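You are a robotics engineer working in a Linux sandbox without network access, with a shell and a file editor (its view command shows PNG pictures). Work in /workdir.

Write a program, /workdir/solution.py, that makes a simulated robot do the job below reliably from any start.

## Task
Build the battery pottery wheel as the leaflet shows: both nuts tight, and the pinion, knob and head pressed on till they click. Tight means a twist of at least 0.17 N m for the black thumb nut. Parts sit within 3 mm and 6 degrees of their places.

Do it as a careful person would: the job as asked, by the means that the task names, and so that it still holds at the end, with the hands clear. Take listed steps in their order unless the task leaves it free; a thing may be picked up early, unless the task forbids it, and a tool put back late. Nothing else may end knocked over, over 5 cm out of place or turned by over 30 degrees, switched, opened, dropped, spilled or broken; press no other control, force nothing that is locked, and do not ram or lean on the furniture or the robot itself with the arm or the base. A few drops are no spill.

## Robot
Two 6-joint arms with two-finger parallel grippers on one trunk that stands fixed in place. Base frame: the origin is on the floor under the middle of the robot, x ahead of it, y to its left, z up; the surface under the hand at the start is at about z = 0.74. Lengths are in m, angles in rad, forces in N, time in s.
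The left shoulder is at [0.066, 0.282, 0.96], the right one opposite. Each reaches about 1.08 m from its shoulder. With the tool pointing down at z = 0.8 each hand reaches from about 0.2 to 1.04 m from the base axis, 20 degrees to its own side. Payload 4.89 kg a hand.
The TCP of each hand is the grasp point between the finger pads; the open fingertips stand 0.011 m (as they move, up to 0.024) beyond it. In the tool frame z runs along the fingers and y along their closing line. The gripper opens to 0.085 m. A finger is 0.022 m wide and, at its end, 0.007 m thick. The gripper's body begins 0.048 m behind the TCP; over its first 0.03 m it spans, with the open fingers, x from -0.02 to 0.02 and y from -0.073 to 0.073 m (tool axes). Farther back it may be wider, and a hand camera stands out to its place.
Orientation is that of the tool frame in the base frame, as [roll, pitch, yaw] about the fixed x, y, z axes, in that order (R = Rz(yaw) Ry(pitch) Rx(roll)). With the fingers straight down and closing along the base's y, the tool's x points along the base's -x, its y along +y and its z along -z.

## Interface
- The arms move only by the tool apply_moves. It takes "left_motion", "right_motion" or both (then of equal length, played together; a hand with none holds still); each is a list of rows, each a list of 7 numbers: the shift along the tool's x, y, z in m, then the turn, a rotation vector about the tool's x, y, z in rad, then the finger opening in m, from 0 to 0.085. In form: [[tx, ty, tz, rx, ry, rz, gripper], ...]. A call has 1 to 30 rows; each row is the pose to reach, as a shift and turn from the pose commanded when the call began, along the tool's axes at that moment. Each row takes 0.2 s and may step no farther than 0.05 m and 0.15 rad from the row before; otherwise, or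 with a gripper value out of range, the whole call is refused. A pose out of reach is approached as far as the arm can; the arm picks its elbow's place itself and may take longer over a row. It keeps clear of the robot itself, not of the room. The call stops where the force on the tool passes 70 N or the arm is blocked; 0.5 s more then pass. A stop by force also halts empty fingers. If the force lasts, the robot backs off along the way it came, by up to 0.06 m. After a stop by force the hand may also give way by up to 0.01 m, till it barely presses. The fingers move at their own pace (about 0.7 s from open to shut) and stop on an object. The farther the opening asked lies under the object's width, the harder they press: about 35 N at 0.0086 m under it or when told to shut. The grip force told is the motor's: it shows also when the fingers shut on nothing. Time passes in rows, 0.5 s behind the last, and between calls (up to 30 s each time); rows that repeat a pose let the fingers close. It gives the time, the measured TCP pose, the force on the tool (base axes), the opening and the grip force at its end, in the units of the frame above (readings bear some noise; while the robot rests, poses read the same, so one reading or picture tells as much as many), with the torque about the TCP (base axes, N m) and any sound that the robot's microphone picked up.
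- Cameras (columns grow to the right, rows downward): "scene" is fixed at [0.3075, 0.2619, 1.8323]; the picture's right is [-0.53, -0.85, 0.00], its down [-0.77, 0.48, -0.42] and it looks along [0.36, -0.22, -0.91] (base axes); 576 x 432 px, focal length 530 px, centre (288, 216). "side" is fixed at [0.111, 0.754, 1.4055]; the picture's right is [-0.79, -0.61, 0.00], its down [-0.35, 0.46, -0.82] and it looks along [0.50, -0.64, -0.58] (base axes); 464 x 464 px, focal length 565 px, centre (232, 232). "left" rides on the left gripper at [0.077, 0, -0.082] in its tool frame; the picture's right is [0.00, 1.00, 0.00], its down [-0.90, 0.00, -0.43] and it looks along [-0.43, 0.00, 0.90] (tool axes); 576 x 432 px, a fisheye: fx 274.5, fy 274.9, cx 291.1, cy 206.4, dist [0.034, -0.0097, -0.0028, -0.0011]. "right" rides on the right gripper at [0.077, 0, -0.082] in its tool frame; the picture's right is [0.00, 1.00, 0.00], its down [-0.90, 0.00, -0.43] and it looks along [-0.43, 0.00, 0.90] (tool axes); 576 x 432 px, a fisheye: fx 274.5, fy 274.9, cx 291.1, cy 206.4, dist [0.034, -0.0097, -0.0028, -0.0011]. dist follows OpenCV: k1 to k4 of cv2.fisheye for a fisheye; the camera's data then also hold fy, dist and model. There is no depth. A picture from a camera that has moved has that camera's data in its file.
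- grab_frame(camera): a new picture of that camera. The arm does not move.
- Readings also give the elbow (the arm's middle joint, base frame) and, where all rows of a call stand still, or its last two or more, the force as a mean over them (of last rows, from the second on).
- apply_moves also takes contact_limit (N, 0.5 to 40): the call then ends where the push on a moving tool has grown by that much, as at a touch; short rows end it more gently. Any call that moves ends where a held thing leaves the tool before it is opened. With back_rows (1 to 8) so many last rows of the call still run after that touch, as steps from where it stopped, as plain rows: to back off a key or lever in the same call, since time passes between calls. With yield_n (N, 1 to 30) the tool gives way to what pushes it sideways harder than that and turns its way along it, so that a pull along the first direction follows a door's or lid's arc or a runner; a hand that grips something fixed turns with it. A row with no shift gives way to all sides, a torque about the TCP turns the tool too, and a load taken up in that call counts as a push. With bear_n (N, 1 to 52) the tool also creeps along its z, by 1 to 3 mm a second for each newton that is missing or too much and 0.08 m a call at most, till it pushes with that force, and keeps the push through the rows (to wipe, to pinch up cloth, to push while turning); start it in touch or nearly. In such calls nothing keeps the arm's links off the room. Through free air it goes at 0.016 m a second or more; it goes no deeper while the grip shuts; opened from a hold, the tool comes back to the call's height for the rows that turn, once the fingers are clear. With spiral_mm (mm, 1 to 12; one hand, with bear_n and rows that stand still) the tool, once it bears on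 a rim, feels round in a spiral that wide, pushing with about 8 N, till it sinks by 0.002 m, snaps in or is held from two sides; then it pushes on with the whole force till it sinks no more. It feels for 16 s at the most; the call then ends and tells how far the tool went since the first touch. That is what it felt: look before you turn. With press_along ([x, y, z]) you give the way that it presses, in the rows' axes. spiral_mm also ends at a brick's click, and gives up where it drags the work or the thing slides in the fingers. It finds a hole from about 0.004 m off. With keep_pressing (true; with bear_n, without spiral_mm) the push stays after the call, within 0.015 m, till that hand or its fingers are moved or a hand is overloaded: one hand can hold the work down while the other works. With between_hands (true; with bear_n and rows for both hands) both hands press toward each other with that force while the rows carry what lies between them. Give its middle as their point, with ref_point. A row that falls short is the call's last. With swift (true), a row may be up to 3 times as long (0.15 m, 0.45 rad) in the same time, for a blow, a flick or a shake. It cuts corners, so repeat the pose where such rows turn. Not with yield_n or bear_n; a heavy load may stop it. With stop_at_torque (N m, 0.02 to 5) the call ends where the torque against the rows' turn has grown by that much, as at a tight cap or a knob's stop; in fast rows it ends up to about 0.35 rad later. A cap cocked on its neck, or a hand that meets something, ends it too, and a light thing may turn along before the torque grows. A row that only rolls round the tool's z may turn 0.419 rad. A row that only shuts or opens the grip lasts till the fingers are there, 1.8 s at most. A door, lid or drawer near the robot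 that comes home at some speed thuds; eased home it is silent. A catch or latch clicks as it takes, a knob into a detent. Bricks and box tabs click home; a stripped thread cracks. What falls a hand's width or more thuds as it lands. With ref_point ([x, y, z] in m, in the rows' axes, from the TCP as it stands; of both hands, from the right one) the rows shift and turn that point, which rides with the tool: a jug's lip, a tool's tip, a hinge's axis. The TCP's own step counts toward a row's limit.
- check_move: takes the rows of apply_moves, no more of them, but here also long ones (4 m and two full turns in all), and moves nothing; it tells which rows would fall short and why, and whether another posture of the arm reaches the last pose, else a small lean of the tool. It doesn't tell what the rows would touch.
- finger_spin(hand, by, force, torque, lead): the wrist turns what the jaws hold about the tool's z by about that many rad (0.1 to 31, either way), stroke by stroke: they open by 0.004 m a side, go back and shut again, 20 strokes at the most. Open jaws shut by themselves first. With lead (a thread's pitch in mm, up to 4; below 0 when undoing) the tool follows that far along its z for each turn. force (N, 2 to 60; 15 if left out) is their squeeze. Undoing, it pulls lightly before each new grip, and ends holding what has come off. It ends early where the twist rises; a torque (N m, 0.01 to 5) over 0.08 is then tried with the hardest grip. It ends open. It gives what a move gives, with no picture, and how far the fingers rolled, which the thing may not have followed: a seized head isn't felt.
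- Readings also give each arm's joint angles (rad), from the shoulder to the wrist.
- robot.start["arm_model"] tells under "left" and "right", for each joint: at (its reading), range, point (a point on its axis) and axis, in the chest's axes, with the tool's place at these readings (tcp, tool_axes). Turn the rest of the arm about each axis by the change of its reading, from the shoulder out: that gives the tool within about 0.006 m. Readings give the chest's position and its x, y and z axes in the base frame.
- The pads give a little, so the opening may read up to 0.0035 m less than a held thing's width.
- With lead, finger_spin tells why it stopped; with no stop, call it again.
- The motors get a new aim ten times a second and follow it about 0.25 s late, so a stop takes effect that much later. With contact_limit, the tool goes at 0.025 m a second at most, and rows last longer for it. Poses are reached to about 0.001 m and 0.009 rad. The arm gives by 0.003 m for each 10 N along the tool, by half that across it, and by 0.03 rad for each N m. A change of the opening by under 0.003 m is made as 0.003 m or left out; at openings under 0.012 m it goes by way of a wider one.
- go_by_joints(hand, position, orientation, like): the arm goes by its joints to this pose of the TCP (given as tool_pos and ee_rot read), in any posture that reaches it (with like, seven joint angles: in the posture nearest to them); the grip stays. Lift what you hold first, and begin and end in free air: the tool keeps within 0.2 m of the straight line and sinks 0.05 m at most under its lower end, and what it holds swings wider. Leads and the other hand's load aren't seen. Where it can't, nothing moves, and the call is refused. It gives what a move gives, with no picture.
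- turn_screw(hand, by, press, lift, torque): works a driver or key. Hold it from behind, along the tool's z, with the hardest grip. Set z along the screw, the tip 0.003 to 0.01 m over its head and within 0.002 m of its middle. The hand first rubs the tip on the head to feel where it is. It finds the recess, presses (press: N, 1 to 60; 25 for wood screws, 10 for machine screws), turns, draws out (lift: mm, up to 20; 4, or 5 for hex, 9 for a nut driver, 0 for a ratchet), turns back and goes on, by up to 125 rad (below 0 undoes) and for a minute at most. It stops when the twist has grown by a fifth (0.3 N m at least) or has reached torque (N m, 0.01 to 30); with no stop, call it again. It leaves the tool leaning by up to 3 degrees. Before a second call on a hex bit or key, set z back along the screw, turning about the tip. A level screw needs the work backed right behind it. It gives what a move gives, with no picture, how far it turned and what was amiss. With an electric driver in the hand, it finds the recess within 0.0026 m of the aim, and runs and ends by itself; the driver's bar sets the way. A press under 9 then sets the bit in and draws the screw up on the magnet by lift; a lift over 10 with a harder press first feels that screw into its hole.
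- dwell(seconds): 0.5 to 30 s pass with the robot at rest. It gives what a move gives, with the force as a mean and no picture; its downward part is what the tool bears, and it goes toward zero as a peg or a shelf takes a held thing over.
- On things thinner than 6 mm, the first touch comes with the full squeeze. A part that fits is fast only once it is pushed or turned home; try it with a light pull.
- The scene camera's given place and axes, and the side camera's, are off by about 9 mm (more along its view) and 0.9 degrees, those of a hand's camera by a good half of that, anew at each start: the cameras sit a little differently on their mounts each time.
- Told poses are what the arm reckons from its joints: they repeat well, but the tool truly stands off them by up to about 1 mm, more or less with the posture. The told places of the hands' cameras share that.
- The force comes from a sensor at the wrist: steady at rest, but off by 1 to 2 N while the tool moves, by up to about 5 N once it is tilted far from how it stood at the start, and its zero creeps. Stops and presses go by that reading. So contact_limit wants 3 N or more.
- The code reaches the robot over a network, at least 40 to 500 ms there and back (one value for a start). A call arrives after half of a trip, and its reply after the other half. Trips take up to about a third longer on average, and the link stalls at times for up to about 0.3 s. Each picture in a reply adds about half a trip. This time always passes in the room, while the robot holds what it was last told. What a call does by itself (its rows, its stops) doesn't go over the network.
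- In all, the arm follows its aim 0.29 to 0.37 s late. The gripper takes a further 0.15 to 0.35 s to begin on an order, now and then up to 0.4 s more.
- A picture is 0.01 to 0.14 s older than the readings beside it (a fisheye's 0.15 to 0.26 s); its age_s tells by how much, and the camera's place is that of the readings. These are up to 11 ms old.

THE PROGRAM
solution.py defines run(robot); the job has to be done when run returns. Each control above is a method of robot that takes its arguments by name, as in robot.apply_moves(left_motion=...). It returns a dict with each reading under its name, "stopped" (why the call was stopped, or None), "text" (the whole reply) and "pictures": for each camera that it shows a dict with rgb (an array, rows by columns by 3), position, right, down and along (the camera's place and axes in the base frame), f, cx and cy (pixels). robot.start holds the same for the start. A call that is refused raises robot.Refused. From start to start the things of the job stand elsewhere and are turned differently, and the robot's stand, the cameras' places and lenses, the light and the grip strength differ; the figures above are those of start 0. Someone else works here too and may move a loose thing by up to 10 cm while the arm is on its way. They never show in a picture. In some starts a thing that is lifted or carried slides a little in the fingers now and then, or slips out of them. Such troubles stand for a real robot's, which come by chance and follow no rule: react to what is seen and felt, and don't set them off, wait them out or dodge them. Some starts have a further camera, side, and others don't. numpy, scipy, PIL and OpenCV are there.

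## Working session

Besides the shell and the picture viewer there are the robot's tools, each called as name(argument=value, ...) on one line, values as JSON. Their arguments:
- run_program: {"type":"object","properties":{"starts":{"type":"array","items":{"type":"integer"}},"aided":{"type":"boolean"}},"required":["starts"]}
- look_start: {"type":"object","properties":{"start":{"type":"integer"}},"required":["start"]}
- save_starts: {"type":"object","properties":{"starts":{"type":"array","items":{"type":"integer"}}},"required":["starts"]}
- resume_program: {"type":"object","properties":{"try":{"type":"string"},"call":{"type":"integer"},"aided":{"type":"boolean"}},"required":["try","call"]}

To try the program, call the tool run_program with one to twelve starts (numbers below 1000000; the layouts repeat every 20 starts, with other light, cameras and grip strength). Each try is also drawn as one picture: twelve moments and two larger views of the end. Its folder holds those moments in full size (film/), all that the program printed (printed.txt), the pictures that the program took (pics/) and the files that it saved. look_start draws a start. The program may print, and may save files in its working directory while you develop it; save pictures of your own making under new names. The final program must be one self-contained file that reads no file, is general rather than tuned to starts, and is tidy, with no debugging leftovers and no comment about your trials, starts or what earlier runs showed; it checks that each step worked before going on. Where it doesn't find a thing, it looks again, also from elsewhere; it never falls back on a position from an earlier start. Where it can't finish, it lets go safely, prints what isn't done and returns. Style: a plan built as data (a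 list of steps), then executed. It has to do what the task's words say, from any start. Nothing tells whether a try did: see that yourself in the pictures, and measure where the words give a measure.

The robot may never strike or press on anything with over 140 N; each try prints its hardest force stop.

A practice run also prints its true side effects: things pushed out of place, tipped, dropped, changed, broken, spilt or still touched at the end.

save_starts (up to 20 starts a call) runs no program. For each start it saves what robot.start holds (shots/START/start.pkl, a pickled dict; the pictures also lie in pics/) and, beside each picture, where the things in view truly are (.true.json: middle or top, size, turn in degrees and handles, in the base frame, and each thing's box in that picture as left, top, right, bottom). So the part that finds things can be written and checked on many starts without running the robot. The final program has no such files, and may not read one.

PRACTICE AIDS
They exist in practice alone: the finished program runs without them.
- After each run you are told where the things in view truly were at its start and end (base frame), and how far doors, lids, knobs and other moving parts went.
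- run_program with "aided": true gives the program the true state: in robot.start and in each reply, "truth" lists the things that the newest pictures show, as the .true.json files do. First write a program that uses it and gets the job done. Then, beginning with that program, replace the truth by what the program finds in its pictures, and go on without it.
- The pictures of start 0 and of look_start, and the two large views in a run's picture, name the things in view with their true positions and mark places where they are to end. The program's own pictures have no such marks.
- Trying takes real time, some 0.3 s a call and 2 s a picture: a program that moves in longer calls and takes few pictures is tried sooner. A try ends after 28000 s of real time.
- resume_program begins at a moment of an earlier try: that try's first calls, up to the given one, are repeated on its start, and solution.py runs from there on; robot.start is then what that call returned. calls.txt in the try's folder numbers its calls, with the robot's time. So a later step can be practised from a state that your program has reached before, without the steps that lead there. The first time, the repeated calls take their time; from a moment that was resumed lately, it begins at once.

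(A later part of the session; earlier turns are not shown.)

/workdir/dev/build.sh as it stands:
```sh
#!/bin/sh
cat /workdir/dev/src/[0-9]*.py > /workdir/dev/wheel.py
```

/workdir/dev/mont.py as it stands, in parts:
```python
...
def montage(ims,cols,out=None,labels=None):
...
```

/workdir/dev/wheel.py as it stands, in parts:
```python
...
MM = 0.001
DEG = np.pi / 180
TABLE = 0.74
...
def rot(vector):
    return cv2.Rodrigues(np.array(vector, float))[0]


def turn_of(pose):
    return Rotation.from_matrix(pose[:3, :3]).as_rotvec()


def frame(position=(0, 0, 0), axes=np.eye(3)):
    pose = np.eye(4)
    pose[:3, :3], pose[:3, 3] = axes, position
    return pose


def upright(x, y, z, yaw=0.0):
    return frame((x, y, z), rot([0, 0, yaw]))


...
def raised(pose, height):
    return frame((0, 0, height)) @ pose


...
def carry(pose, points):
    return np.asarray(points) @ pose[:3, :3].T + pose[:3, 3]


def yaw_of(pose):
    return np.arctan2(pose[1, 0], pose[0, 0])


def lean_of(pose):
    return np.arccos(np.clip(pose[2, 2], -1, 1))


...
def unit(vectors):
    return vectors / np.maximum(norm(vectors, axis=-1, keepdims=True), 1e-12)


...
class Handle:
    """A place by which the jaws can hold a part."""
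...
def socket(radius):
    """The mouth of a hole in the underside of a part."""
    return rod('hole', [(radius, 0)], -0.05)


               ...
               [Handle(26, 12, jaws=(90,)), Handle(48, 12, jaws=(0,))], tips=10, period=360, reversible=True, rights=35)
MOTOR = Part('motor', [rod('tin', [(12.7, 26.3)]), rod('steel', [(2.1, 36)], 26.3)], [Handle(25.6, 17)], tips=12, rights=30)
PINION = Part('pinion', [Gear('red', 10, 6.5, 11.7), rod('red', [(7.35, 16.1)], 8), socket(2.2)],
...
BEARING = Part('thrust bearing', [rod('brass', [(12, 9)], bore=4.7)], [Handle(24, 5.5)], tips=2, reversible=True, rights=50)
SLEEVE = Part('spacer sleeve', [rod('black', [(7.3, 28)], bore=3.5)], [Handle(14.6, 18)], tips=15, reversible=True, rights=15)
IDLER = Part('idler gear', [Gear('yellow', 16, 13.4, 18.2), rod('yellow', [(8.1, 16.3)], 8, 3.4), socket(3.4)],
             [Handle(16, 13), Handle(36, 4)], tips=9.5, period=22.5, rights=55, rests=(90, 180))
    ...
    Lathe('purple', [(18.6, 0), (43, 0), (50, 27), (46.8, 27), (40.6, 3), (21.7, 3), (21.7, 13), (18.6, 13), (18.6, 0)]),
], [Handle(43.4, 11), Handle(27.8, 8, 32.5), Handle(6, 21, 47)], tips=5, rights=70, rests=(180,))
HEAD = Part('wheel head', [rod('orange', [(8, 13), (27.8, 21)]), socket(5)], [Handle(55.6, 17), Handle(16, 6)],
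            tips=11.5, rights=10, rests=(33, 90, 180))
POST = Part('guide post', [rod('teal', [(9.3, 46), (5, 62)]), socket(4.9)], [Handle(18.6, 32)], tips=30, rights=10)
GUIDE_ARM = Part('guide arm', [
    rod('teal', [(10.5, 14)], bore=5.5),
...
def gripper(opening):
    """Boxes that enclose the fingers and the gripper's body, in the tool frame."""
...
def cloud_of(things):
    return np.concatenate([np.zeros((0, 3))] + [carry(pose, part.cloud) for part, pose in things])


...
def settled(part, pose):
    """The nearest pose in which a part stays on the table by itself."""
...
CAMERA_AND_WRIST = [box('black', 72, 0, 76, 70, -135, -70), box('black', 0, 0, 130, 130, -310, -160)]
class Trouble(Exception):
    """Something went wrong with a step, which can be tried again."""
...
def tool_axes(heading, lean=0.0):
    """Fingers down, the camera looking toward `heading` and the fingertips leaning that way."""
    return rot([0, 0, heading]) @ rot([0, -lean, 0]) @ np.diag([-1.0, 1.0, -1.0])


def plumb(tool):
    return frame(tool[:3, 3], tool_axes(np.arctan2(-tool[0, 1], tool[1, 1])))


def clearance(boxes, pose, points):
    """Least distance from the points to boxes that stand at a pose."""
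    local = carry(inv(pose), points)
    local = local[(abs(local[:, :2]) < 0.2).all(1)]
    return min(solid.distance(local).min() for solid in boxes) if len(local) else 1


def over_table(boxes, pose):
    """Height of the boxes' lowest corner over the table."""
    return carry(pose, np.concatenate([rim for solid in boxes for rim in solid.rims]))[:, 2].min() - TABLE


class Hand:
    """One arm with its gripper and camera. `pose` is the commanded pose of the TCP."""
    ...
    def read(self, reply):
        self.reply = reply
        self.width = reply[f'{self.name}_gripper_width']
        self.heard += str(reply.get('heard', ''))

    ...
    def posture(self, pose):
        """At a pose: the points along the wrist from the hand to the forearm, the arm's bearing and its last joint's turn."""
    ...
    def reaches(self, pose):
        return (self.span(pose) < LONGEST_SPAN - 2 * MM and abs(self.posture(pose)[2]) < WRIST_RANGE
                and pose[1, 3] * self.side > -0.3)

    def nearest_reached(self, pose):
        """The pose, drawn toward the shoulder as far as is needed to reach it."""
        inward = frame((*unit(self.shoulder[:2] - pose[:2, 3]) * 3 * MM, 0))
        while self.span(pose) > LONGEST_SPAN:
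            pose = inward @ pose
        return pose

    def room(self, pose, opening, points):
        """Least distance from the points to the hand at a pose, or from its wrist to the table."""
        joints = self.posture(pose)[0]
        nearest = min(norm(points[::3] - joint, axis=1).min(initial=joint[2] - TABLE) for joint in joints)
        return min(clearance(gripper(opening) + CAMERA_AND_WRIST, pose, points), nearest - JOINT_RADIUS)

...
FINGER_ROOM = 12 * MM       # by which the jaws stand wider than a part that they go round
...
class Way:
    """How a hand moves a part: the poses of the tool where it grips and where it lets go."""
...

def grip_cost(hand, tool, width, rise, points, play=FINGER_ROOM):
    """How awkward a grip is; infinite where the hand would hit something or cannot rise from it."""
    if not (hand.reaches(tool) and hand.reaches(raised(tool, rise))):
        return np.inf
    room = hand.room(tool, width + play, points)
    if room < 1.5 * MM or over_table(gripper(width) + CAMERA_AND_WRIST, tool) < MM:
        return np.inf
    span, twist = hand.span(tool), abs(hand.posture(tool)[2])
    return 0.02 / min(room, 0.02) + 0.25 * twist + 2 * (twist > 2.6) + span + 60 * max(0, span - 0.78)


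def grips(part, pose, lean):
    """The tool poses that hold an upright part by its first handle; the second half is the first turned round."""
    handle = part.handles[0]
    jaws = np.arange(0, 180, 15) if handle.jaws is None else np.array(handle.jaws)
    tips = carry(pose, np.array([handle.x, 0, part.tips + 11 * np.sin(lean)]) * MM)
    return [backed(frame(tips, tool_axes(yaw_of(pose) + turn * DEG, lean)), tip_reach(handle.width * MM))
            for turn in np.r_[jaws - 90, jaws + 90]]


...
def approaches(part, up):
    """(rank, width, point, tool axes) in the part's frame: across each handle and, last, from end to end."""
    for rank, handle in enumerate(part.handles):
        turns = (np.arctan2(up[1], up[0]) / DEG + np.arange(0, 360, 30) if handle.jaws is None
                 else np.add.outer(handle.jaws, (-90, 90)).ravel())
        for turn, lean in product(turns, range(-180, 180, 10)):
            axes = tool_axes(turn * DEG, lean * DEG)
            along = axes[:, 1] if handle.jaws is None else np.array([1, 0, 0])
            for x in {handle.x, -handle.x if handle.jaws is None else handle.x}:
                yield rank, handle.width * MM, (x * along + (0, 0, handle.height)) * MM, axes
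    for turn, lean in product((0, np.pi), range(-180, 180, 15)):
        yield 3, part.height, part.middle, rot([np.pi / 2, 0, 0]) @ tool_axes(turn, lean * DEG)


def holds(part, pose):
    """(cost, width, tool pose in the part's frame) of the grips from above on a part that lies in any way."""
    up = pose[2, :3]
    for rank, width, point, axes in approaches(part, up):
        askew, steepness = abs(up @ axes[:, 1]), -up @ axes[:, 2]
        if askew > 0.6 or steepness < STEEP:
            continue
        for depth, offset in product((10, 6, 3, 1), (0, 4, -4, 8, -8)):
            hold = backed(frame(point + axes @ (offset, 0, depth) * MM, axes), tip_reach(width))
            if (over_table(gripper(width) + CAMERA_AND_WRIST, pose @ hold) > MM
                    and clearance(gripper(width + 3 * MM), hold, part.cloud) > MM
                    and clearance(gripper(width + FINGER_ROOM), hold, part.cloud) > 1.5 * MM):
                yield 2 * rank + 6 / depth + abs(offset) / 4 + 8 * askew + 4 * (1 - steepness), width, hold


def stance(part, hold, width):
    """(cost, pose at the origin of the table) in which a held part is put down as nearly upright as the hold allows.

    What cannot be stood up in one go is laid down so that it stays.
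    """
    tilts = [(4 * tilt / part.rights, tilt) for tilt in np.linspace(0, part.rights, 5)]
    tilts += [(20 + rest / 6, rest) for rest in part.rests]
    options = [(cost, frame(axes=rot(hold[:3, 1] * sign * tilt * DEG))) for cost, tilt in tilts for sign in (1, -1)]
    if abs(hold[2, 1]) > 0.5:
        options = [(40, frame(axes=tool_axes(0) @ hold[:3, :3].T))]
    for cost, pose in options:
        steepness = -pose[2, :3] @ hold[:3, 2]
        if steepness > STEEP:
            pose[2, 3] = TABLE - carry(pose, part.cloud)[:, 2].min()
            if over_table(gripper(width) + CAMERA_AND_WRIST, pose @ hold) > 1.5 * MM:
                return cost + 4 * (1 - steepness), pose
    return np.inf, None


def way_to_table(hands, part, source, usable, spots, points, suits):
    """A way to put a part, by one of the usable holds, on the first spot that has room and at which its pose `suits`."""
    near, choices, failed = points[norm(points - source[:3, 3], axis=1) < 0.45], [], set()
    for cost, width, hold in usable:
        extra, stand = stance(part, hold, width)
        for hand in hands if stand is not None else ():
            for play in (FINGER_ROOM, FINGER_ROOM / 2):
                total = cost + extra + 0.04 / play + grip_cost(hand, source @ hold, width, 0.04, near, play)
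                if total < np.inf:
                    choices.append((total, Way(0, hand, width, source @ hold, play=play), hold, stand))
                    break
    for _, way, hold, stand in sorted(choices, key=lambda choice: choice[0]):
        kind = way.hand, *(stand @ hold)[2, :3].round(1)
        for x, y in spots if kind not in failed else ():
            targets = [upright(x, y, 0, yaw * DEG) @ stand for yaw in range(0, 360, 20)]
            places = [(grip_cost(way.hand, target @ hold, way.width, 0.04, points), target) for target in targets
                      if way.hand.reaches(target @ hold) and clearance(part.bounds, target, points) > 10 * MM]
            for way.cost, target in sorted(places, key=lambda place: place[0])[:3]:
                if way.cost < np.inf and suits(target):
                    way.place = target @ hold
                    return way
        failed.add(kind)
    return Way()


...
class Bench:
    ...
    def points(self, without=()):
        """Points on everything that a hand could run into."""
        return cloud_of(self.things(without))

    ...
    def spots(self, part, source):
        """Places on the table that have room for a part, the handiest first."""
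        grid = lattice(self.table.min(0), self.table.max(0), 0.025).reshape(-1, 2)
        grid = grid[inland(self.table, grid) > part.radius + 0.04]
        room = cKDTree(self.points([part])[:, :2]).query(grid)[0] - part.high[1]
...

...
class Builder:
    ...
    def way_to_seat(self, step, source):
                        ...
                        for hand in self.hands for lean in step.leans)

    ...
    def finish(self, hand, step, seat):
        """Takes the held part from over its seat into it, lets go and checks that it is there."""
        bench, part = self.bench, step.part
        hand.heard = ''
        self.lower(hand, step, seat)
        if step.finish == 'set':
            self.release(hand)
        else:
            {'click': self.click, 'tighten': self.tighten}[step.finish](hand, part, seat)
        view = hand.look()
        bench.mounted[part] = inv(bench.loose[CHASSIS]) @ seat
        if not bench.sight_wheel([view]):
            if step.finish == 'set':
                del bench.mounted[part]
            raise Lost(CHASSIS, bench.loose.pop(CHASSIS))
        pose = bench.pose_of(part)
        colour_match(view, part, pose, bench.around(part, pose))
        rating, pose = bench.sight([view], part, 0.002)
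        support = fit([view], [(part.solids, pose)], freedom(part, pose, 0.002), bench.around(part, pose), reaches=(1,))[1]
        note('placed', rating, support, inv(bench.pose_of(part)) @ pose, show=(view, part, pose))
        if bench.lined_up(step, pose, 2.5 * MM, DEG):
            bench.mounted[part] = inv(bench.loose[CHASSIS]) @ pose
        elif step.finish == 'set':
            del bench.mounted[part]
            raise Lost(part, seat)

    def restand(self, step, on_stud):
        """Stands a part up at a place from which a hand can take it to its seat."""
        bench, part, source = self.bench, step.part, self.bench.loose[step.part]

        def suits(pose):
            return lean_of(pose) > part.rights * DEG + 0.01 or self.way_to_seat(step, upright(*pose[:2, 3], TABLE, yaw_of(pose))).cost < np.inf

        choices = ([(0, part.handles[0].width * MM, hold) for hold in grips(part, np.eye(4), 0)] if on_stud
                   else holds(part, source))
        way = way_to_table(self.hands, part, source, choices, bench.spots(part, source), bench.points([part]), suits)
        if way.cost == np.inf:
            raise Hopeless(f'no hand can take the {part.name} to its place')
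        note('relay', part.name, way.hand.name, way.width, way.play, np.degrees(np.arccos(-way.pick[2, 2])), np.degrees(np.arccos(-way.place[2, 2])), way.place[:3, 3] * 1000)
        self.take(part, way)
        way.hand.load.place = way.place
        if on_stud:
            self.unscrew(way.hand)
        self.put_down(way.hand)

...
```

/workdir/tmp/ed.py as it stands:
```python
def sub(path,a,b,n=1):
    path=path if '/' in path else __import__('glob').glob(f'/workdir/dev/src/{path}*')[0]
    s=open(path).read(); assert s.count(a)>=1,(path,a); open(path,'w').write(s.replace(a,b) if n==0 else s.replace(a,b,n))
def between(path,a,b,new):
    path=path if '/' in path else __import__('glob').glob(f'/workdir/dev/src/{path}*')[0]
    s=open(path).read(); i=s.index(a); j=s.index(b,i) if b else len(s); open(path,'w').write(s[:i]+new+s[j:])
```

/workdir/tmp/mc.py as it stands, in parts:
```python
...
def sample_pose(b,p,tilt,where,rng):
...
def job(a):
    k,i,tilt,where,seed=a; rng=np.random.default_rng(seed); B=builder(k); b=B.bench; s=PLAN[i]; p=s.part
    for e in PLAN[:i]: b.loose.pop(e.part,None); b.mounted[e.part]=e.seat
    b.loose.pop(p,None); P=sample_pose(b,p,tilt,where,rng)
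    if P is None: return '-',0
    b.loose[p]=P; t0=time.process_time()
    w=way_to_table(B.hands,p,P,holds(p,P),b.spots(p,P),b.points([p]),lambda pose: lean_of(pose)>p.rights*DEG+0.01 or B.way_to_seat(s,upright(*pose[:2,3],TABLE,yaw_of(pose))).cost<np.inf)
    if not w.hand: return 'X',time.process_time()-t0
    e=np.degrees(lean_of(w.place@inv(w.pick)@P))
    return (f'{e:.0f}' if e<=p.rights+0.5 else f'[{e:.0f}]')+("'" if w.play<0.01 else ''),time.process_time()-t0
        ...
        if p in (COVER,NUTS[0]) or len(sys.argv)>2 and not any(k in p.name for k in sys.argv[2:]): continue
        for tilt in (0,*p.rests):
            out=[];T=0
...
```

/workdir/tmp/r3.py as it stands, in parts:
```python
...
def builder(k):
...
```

```bash
cd /workdir; cat > tmp/mc2.py <<'EOF'
import sys; sys.path.insert(0,'/workdir/tmp')
from mc import *
def job2(a):
    k,i,tilt,seed=a; rng=np.random.default_rng(seed); B=builder(k); b=B.bench; s=PLAN[i]; p=s.part
    for e in PLAN[:i]: b.loose.pop(e.part,None); b.mounted[e.part]=e.seat
    b.loose.pop(p,None); P=sample_pose(b,p,tilt,'wheel',rng); pts=b.points([LEAFLET]); pts=pts[norm(pts-P[:3,3],axis=1)<0.3]
    best=-1
    for c,w,h in holds(p,P):
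        best=max(best,clearance(gripper(w+0.006)+CAMERA_AND_WRIST,P@h,pts))
        if best>0.003: break
    return inv(b.loose[CHASSIS])@P,best
if __name__=='__main__':
    ims=[]
    with mp.Pool(2) as Pl:
      for i,tilt,n in ((5,90,40),(3,115,16),(4,90,16),(2,90,16)):
        R=Pl.map(job2,[(j%20,i,tilt,j) for j in range(n)])
        im=np.full((400,600,3),255,np.uint8); px=lambda c:(c[:,:2]*(3000,-3000)+(300,200)).astype(np.int32)
        c=cloud_of([(CHASSIS,np.eye(4))]+[(e.part,e.seat) for e in PLAN[:i]])
        for q,z in zip(px(c),c[:,2]):
            if z>0.017: cv2.circle(im,tuple(q),1,(0,0,0),-1)
        for P,best in R: cv2.polylines(im,[cv2.convexHull(px(carry(P,PLAN[i].part.cloud)))],True,(0,160,0) if best>0.0015 else (255,160,0) if best>0 else (255,0,0),1 if best>0.0015 else 2)
        ims.append(im); print(PLAN[i].part.name,np.array(sorted(r[1]*1000 for r in R))[:14].round(1),n)
    montage(ims,2,'tmp/a.png')
EOF
timeout 560 python tmp/mc2.py
```

```text
spacer sleeve [-1.3 -0.8 -0.6 -0.5 -0.3 -0.2  0.5  1.   1.2  1.6  2.   2.1  2.3  2.8] 40
pinion [0.1 0.9 1.4 1.7 1.8 2.2 2.2 2.4 3.3 3.5 3.6 3.9 4.  4.2] 16
thrust bearing [-1.4  0.1  1.2  1.5  3.   3.   3.3  3.3  3.4  3.4  3.6  3.9  3.9  3.9] 16
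motor [1.4 1.7 3.1 3.1 3.1 3.1 3.1 3.4 3.5 3.6 3.7 3.8 3.9 3.9] 16
```

View /workdir/tmp/a.png

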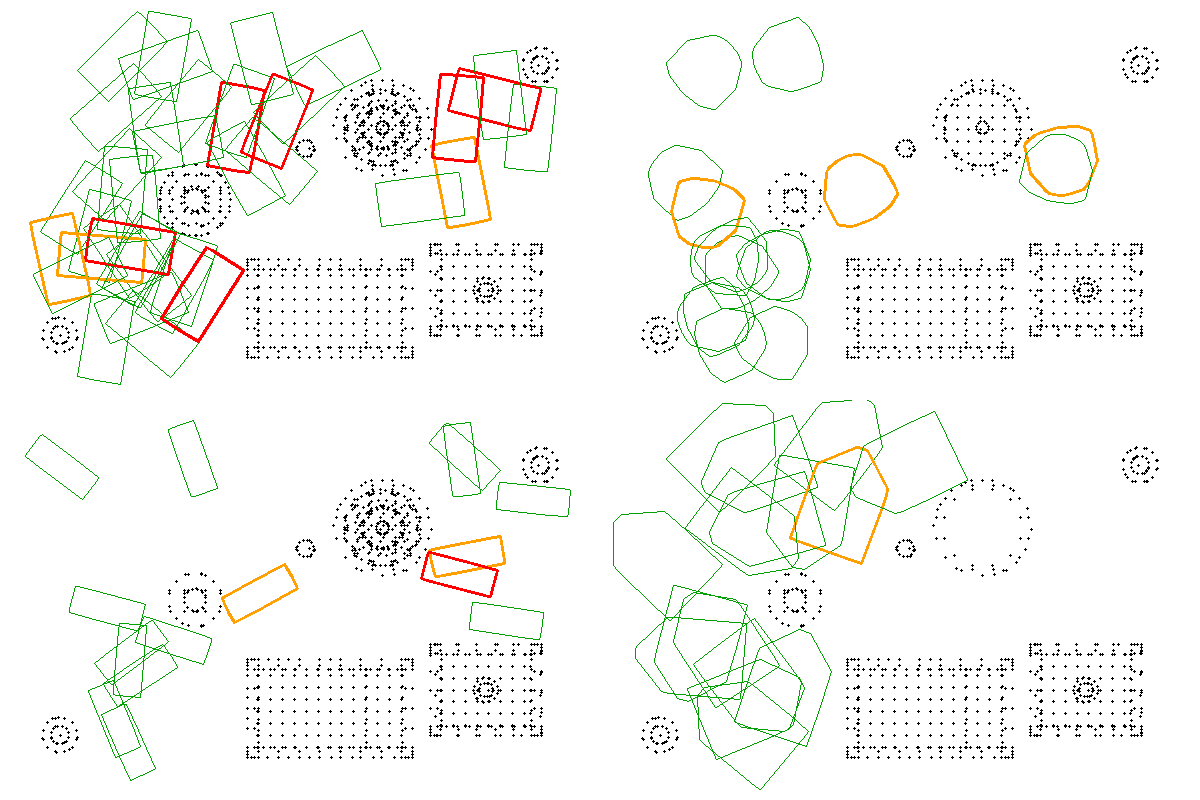

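```bash
cd /workdir; cat > tmp/e8.py <<'EOF'
from ed import *
sub('20',"[Handle(25.6, 17)], tips=12, rights=30)","\n             [Handle(25.6, 17), Handle(25.6, 4), Handle(25.6, 23), Handle(4.2, 33)], tips=12, rights=30)")
sub('20',"26.3)], \n","26.3)],\n")
sub('20',"[Handle(14.6, 18)], tips=15, reversible","\n              [Handle(14.6, 18), Handle(14.6, 3), Handle(14.6, 25)], tips=15, reversible")
sub('20',"bore=3.5)], \n","bore=3.5)],\n")
sub('20',"[Handle(18.6, 32)], tips=30","\n            [Handle(18.6, 32), Handle(18.6, 8), Handle(10, 56)], tips=30")
sub('20',"socket(4.9)], \n","socket(4.9)],\n")
sub('60',"np.arange(0, 360, 30) if handle.jaws is None\n","np.arange(0, 360, 15) if handle.jaws is None\n")
sub('60',"for play in (FINGER_ROOM, FINGER_ROOM / 2):","for play in FINGER_ROOM / np.array([1, 2, 3]):")
sub('60',"""        for depth, offset in product((10, 6, 3, 1), (0, 4, -4, 8, -8)):""","""        for depth, offset in product((8, 4, 1), (0, 4, -4, 8, -8)):""")
sub('60',"if room < 1.5 * MM or over_table","if room < play / 8 or over_table")
sub('60',"def way_to_table(",'''@lru_cache(20)
def righting_holds(part, up):
    """Some (width, hold) by which a part that lies on the table with this direction up can be brought nearer to upright."""
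    pose = frame(axes=rot(unit(np.cross(up, (1e-9, 0, 1))) * np.arccos(up[2])))
    pose[2, 3] = TABLE - carry(pose, part.cloud)[:, 2].min()
    found = {}
    for _, width, hold in holds(part, pose):
        stand = stance(part, hold, width)[1]
        if stand is not None and lean_of(stand) < lean_of(pose) - 0.1:
            found.setdefault((width, *hold[:3, :3].round(2).ravel()), (width, hold))
    return list(found.values())


def way_to_table(''')
between('70',"        def suits(pose):","        choices = (",'''        def suits(pose):
            if lean_of(pose) < part.rights * DEG + 0.01:
                return self.way_to_seat(step, upright(*pose[:2, 3], TABLE, yaw_of(pose))).cost < np.inf
            return any(grip_cost(hand, pose @ hold, width, 0.04, points) < np.inf
                       for width, hold in righting_holds(part, tuple(pose[2, :3].round(3))) for hand in self.hands)

''')
sub('70',"""        bench, part, source = self.bench, step.part, self.bench.loose[step.part]

        def suits""","""        bench, part = self.bench, step.part
        source, points = bench.loose[part], bench.points([part])

        def suits""")
sub('70',"bench.spots(part, source), bench.points([part]), suits)","bench.spots(part, source), points, suits)")
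s=open('mc.py').read()
i=s.index("    w=way_to_table"); j=s.index("    if not w.hand")
s=s[:i]+'''    got=[]
    def take(part,way): got.append(way); raise Trouble()
    B.take=take
    try: B.restand(s,False)
    except (Trouble,Hopeless): pass
    w=got[0] if got else Way()
'''+s[j:]
s=s.replace("for tilt in (0,*p.rests):","for tilt in p.rests:")
open('mc.py','w').write(s)
EOF
cd tmp && python e8.py && cd .. && sh dev/build.sh; (python tmp/mc.py 8 sleeve pinion bearing idler spindle knob nut pan head post arm > tmp/mc.txt 2>&1 &) ; sleep 570; cat tmp/mc.txt
```

```text
pinion 115 table 40 [115] [115] 40' 40 40 40 [115] | wheel 40' 40' 40' 40 40 [115] [115] X 10s
pinion 180 table [115] [115] [115] [115] [115] [115] [115] [115] | wheel [115] [115]' [115] [115] [115] [115] [115] [115] 24s
 bearing 90 table 50 38 50 38 38 38 25 50 | wheel 25 50 50 [90] X 38 50 50' 11s
r sleeve 90 table 7 11' 15 0 4 8 0 0 | wheel 0 11 X X 0 8 0' [90] 18s
ler gear 90 table 27 41 55 28 41 27 55 41 | wheel 28 [90] 28 14 28 41 27 28 13s
ler gear 180 table [90] [90] [90] [90] [90] [90] [90] [90] | wheel [90] [90] [90] [90] [90] [90] [90] [90] 19s
dle gear 118 table 50 37 25 50 50 37 50 25 | wheel 50 37 50 50 38 50 50 38 14s
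```

```bash
cd /workdir; sleep 420; tail -n +8 tmp/mc.txt; cat > tmp/mc3.py <<'EOF'
import sys; sys.path.insert(0,'/workdir/tmp')
from mc import *
for i,tilt,j in ((5,90,2),(5,90,3),(4,90,4),(3,115,7)):
    k=(3*j+i)%20; rng=np.random.default_rng(j+100*i); B=builder(k); b=B.bench; s=PLAN[i]; p=s.part
    for e in PLAN[:i]: b.loose.pop(e.part,None); b.mounted[e.part]=e.seat
    b.loose.pop(p,None); P=sample_pose(b,p,tilt,'wheel',rng); pts=b.points(); pts=pts[norm(pts-P[:3,3],axis=1)<0.4]
    R=[(clearance(gripper(w+0.004)+CAMERA_AND_WRIST,P@h,pts),max(H.room(P@h,w+0.004,pts) if H.reaches(P@h) and H.reaches(raised(P@h,0.04)) else -1 for H in B.hands),w,np.degrees(np.arccos(-(P@h)[2,2])),stance(p,h,w)[0]) for c,w,h in holds(p,P)]
    Q=inv(b.loose[CHASSIS])@P
    print(p.name,k,P[:2,3],carry(Q,p.core)*1000,Q[:3,2],len(R)); print(np.array(sorted(R)[-1])*(1e3,1e3,1e3,1,1),np.array(sorted(R,key=lambda r:r[1])[-1])*(1e3,1e3,1e3,1,1))
EOF
python tmp/mc3.py
```

```text
eed knob 90 table 20 20 30 20 10 30 40 20 | wheel 30 30 20' 40 40 30 30 30 12s
eed knob 180 table [90] [90] [90] [90] [90] [90] [90] [90] | wheel [90] [90] [90] [90] [90] [90] [90] [90] 15s
humb nut 90 table 34 23 23 23 34 11 23 X | wheel 34' 45 34' 34 45 34 45 34 13s
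slip pan 180 table X X X X X X X X | wheel X X X X X X X X 5s
eel head 33 table 0 0 0 0 0 0 0 0 | wheel 0 0 0 0 0' 0' 0 0 38s
spacer sleeve 11 [0.68 0.1 ] [-8.43 -2.07 22.21] [-0.41  0.91  0.  ] 4798
[-1.49 -1.49 28.    0.   40.  ] [-1.49 -1.49 28.    0.   40.  ]
spacer sleeve 14 [0.59 0.02] [ 7.58 -2.64 22.21] [-0.8 -0.6  0. ] 4798
[-0.76 -0.76 14.6  41.41 35.54] [-0.76 -0.76 14.6  41.41 35.54]
thrust bearing 16 [0.79 0.16] [25.7  -8.08 27.  ] [0.56 0.83 0.  ] 1828
[-0.67 -0.67  9.   15.   40.  ] [-0.67 -0.67  9.   15.   40.  ]
pinion 4 [0.79 0.22] [74.68 -0.53 25.58] [-0.82  0.4  -0.42] 1828
[-0.23 -0.23 23.   29.2  39.3 ] [-0.23 -0.23 23.   29.2  39.3 ]
```

```bash
cd /workdir; sleep 200; tail -n +13 tmp/mc.txt; cat > tmp/mc4.py <<'EOF'
import sys; sys.path.insert(0,'/workdir/tmp')
from mc import *
p=PAN; P=frame((0.7,0,TABLE+0.027),rot([np.pi,0,0]))
R={}
for c,w,h in holds(p,P):
    s=stance(p,h,w); R.setdefault((round(w*1000),round(np.degrees(np.arccos(-(P@h)[2,2])))),[]).append(round(s[0],1))
print({k:min(v) for k,v in R.items()})
EOF
python tmp/mc4.py
```

```text
eel head 90 table 8 0 7 0 [33] 0 0 0 | wheel 0 0 0 0 8 0 0 0 18s
eel head 180 table [90] [90] [90] [90] [90] [90] [90] [90] | wheel - - - - - - - - 9s
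ide post 90 table 0 10 0 0 0 [90] 0 [90] | wheel 0 0 0' 0 0 0 0 0 24s
uide arm 90 table 30 [90] 15' 15 X [90] [90] X | wheel [90] [90] [90] [90]' [90] 23 23 X 6s
uide arm 177 table [90] [90] [90] [90] [90] [177] [90] [90] | wheel [90] [90] [90] [90] [90] [90] [177] [177]' 6s
{}
```

```bash
cd /workdir; cat > tmp/e9.py <<'EOF'
from ed import *
sub('20',"Handle(27.8, 8, 32.5), Handle(6, 21, 47)]","Handle(32, 8, 30.5), Handle(6, 21, 46.5)]")
between('60',"def stance(","    for cost, pose in options:",'''def stance(part, hold, width, lying):
    """(cost, pose at the origin of the table) in which a held part is put down as nearly upright as the hold allows.

    What cannot be stood up in one go is laid down so that it stays; if need be, just as it is `lying`.
    """
    tilts = [(4 * tilt / part.rights, tilt) for tilt in np.linspace(0, part.rights, 5)]
    tilts += [(20 + rest / 6, rest) for rest in part.rests]
    options = [(cost, frame(axes=rot(hold[:3, 1] * sign * tilt * DEG)))
               for cost, tilt in tilts for sign in (1, -1) if abs(hold[2, 1]) < 0.5]
    options.append((55, frame(axes=lying[:3, :3])))
''')
sub('60',"stand = stance(part, hold, width)[1]","stand = stance(part, hold, width, pose)[1]")
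sub('60',"""    near, choices, failed = points[norm(points - source[:3, 3], axis=1) < 0.45], [], set()
""","""    near, lying = points[norm(points - source[:3, 3], axis=1) < 0.45], settled(part, source)
    choices, failed = [], set()
""")
between('60',"        extra, stand = stance(part, hold, width)","    for _, way, hold, stand in sorted",'''        extra, stand = stance(part, hold, width, lying)
        for hand in hands if stand is not None else ():
            for play in FINGER_ROOM / np.array([1, 2, 3]):
                awkward = grip_cost(hand, source @ hold, width, 0.04, near, play)
                if awkward < np.inf:
                    choices.append((cost + extra + awkward + 0.06 / play, Way(0, hand, width, source @ hold, play=play), hold, stand))
                if awkward < 8:
                    break
''')
between('60',"def grip_cost(","def grips(",'''def grip_cost(hand, tool, width, rise, points, play=FINGER_ROOM):
    """How awkward a grip is; infinite where the hand would hit something or cannot rise from it.

    With the least play, fingers that might graze a neighbour are allowed, at a high cost.
    """
    if not (hand.reaches(tool) and hand.reaches(raised(tool, rise))):
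        return np.inf
    room = hand.room(tool, width + play, points)
    if room < (play - 8 * MM) / 2.6 or over_table(gripper(width) + CAMERA_AND_WRIST, tool) < MM:
        return np.inf
    tight = 0.02 / min(room, 0.02) if room > MM else 60 - 40 * room / MM
    span, twist = hand.span(tool), abs(hand.posture(tool)[2])
    return tight + 0.25 * twist + 2 * (twist > 2.6) + span + 60 * max(0, span - 0.78)


''')
EOF
cd tmp && python e9.py && cd .. && sh dev/build.sh; python tmp/mc4.py 2>&1 | tail -1; sed -i 's/stance(p,h,w)/stance(p,h,w,P)/' tmp/mc4.py; python tmp/mc4.py
cat > solution.py <<'EOF'
import sys; sys.path.insert(0,'/workdir/dev')
import harness, wheel, pickle
from wheel import *
def run(robot):
    rng=np.random.default_rng(0); out=[]
    for name in ('left','right'):
        H=Hand(robot,name); n=0
        while n<150:
            P=frame((rng.uniform(0.5,0.85),rng.uniform(-0.25,0.3)*H.side,rng.uniform(0.765,0.8)),tool_axes(rng.uniform(0,6.3),rng.choice([-1,1])*rng.uniform(30,80)*DEG))
            if not H.reaches(P) or not H.reaches(raised(P,0.04)) or H.room(P,0.04,np.zeros((0,3)))<0.001 or over_table(gripper(0.03)+CAMERA_AND_WRIST,P)<0.001: continue
            n+=1
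            up=raised(P,0.1); way=[H.nearest_reached(plumb(up)),H.nearest_reached(up),P]
            mid=H.between(H.pose,way[0]); way=[mid[len(mid)//3],mid[2*len(mid)//3]]+way
            rows=[[*map(float,(*s[:3,3],*turn_of(s),0.085))] for s in inv(H.pose)@np.array(way)]
            try: o=robot.check_move(**{name+'_motion':rows}); t=o['text']
            except robot.Refused as e: t='REF '+str(e); o={}
            out.append((name,P,t))
    print(o.keys()); pickle.dump(out,open('check.pkl','wb'))
EOF
```

```text
TypeError: stance() missing 1 required positional argument: 'lying'
{(32, 0): np.float64(50.0), (32, 10): np.float64(50.1), (32, 40): np.float64(50.9), (32, 20): np.float64(50.2)}
```

run_program(starts=[0], aided=true)

```text
start 0: the program ran to its end; ended at 83 s after 300 calls; force stops 0; side effects: none; picture: runs/013_start0/film.png
truly, at the start (base frame, m): wheel chassis middle [0.569, 0.11, 0.776], turned 97.0 degrees; battery pack middle [0.738, 0.106, 0.749], turned 12.0 degrees; blue speed control middle [0.623, 0.287, 0.77], turned -102.0 degrees; motor middle [0.7, 0.2, 0.758], turned -8.0 degrees; black spacer sleeve middle [0.476, 0.27, 0.754], turned -172.0 degrees; brass thrust bearing middle [0.606, -0.035, 0.744], turned -60.0 degrees; yellow idler gear middle [0.532, -0.098, 0.748], turned -154.0 degrees; spindle gear middle [0.624, -0.174, 0.763], turned 170.0 degrees; green wheel cover middle [0.7, 0.445, 0.775], turned -10.0 degrees; purple slip pan middle [0.786, -0.339, 0.753], turned 98.0 degrees; teal guide post middle [0.704, 0.044, 0.771], turned -4.0 degrees; teal guide arm middle [0.542, -0.349, 0.747], turned 35.0 degrees; red pinion middle [0.648, -0.088, 0.748], turned -59.0 degrees; black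 thumb nut middle [0.456, -0.251, 0.746], turned 171.0 degrees; black thumb nut middle [0.582, -0.251, 0.746], turned -81.0 degrees; white speed knob middle [0.556, 0.301, 0.748], turned 132.0 degrees
truly, at the end (base frame, m): wheel chassis middle [0.569, 0.11, 0.776], turned 97.0 degrees; battery pack middle [0.738, 0.106, 0.749], turned 12.0 degrees; blue speed control middle [0.623, 0.287, 0.77], turned -102.0 degrees; motor middle [0.7, 0.2, 0.758], turned -8.0 degrees; black spacer sleeve middle [0.476, 0.27, 0.754], turned -172.0 degrees; brass thrust bearing middle [0.606, -0.035, 0.744], turned -60.0 degrees; yellow idler gear middle [0.532, -0.098, 0.748], turned -154.0 degrees; spindle gear middle [0.624, -0.174, 0.763], turned 170.0 degrees; green wheel cover middle [0.7, 0.445, 0.775], turned -10.0 degrees; purple slip pan middle [0.786, -0.339, 0.753], turned 98.0 degrees; teal guide post middle [0.704, 0.044, 0.771], turned -4.0 degrees; teal guide arm middle [0.542, -0.349, 0.747], turned 35.0 degrees; red pinion middle [0.648, -0.088, 0.748], turned -59.0 degrees; black thumb nut middle [0.456, -0.251, 0.746], turned 171.0 degrees; black thumb nut middle [0.582, -0.251, 0.746], turned -81.0 degrees; white speed knob middle [0.556, 0.301, 0.748], turned 132.0 degrees
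dict_keys(['stopped', 'text', 'every row is in reach', 'truth', 'pictures'])
```

```bash
cd /workdir; ls dev dev/src tmp | head -150; wc -l dev/src/* dev/wheel.py
```

```text
dev:
__pycache__
arm.py
ba.py
brief.sh
build.sh
cases.py
dims.py
exp.py
geo.py
harness.py
mont.py
off.py
src
tab.py
vis.py
wheel.py
xlib.py

dev/src:
10_geometry.py
20_parts.py
30_vision.py
40_finding.py
50_hand.py
60_planning.py
65_bench.py
70_builder.py

tmp:
a.png
b.png
c.py
c1.py
c2.py
c3.py
c4.py
c5.py
col.pkl
d.py
e.py
e1.py
e2.py
e3.py
e4.py
e5.py
e6.py
e7.py
e8.py
e9.py
ed.py
f.py
g.py
h.py
k.py
m.py
m12l.npy
m12r.npy
mc.py
mc.txt
mc2.py
mc3.py
mc4.py
mounts.pkl
ms12.pkl
o1
o2
pq.pkl
r.py
r2.py
r3.py
r4.py
rows0.pkl
rows3.pkl
src_012
tab.py
v.py
v2.py
v3.py
   257 dev/src/10_geometry.py
   165 dev/src/20_parts.py
   175 dev/src/30_vision.py
   254 dev/src/40_finding.py
   193 dev/src/50_hand.py
   152 dev/src/60_planning.py
   153 dev/src/65_bench.py
   461 dev/src/70_builder.py
  1810 dev/wheel.py
  3620 total
```

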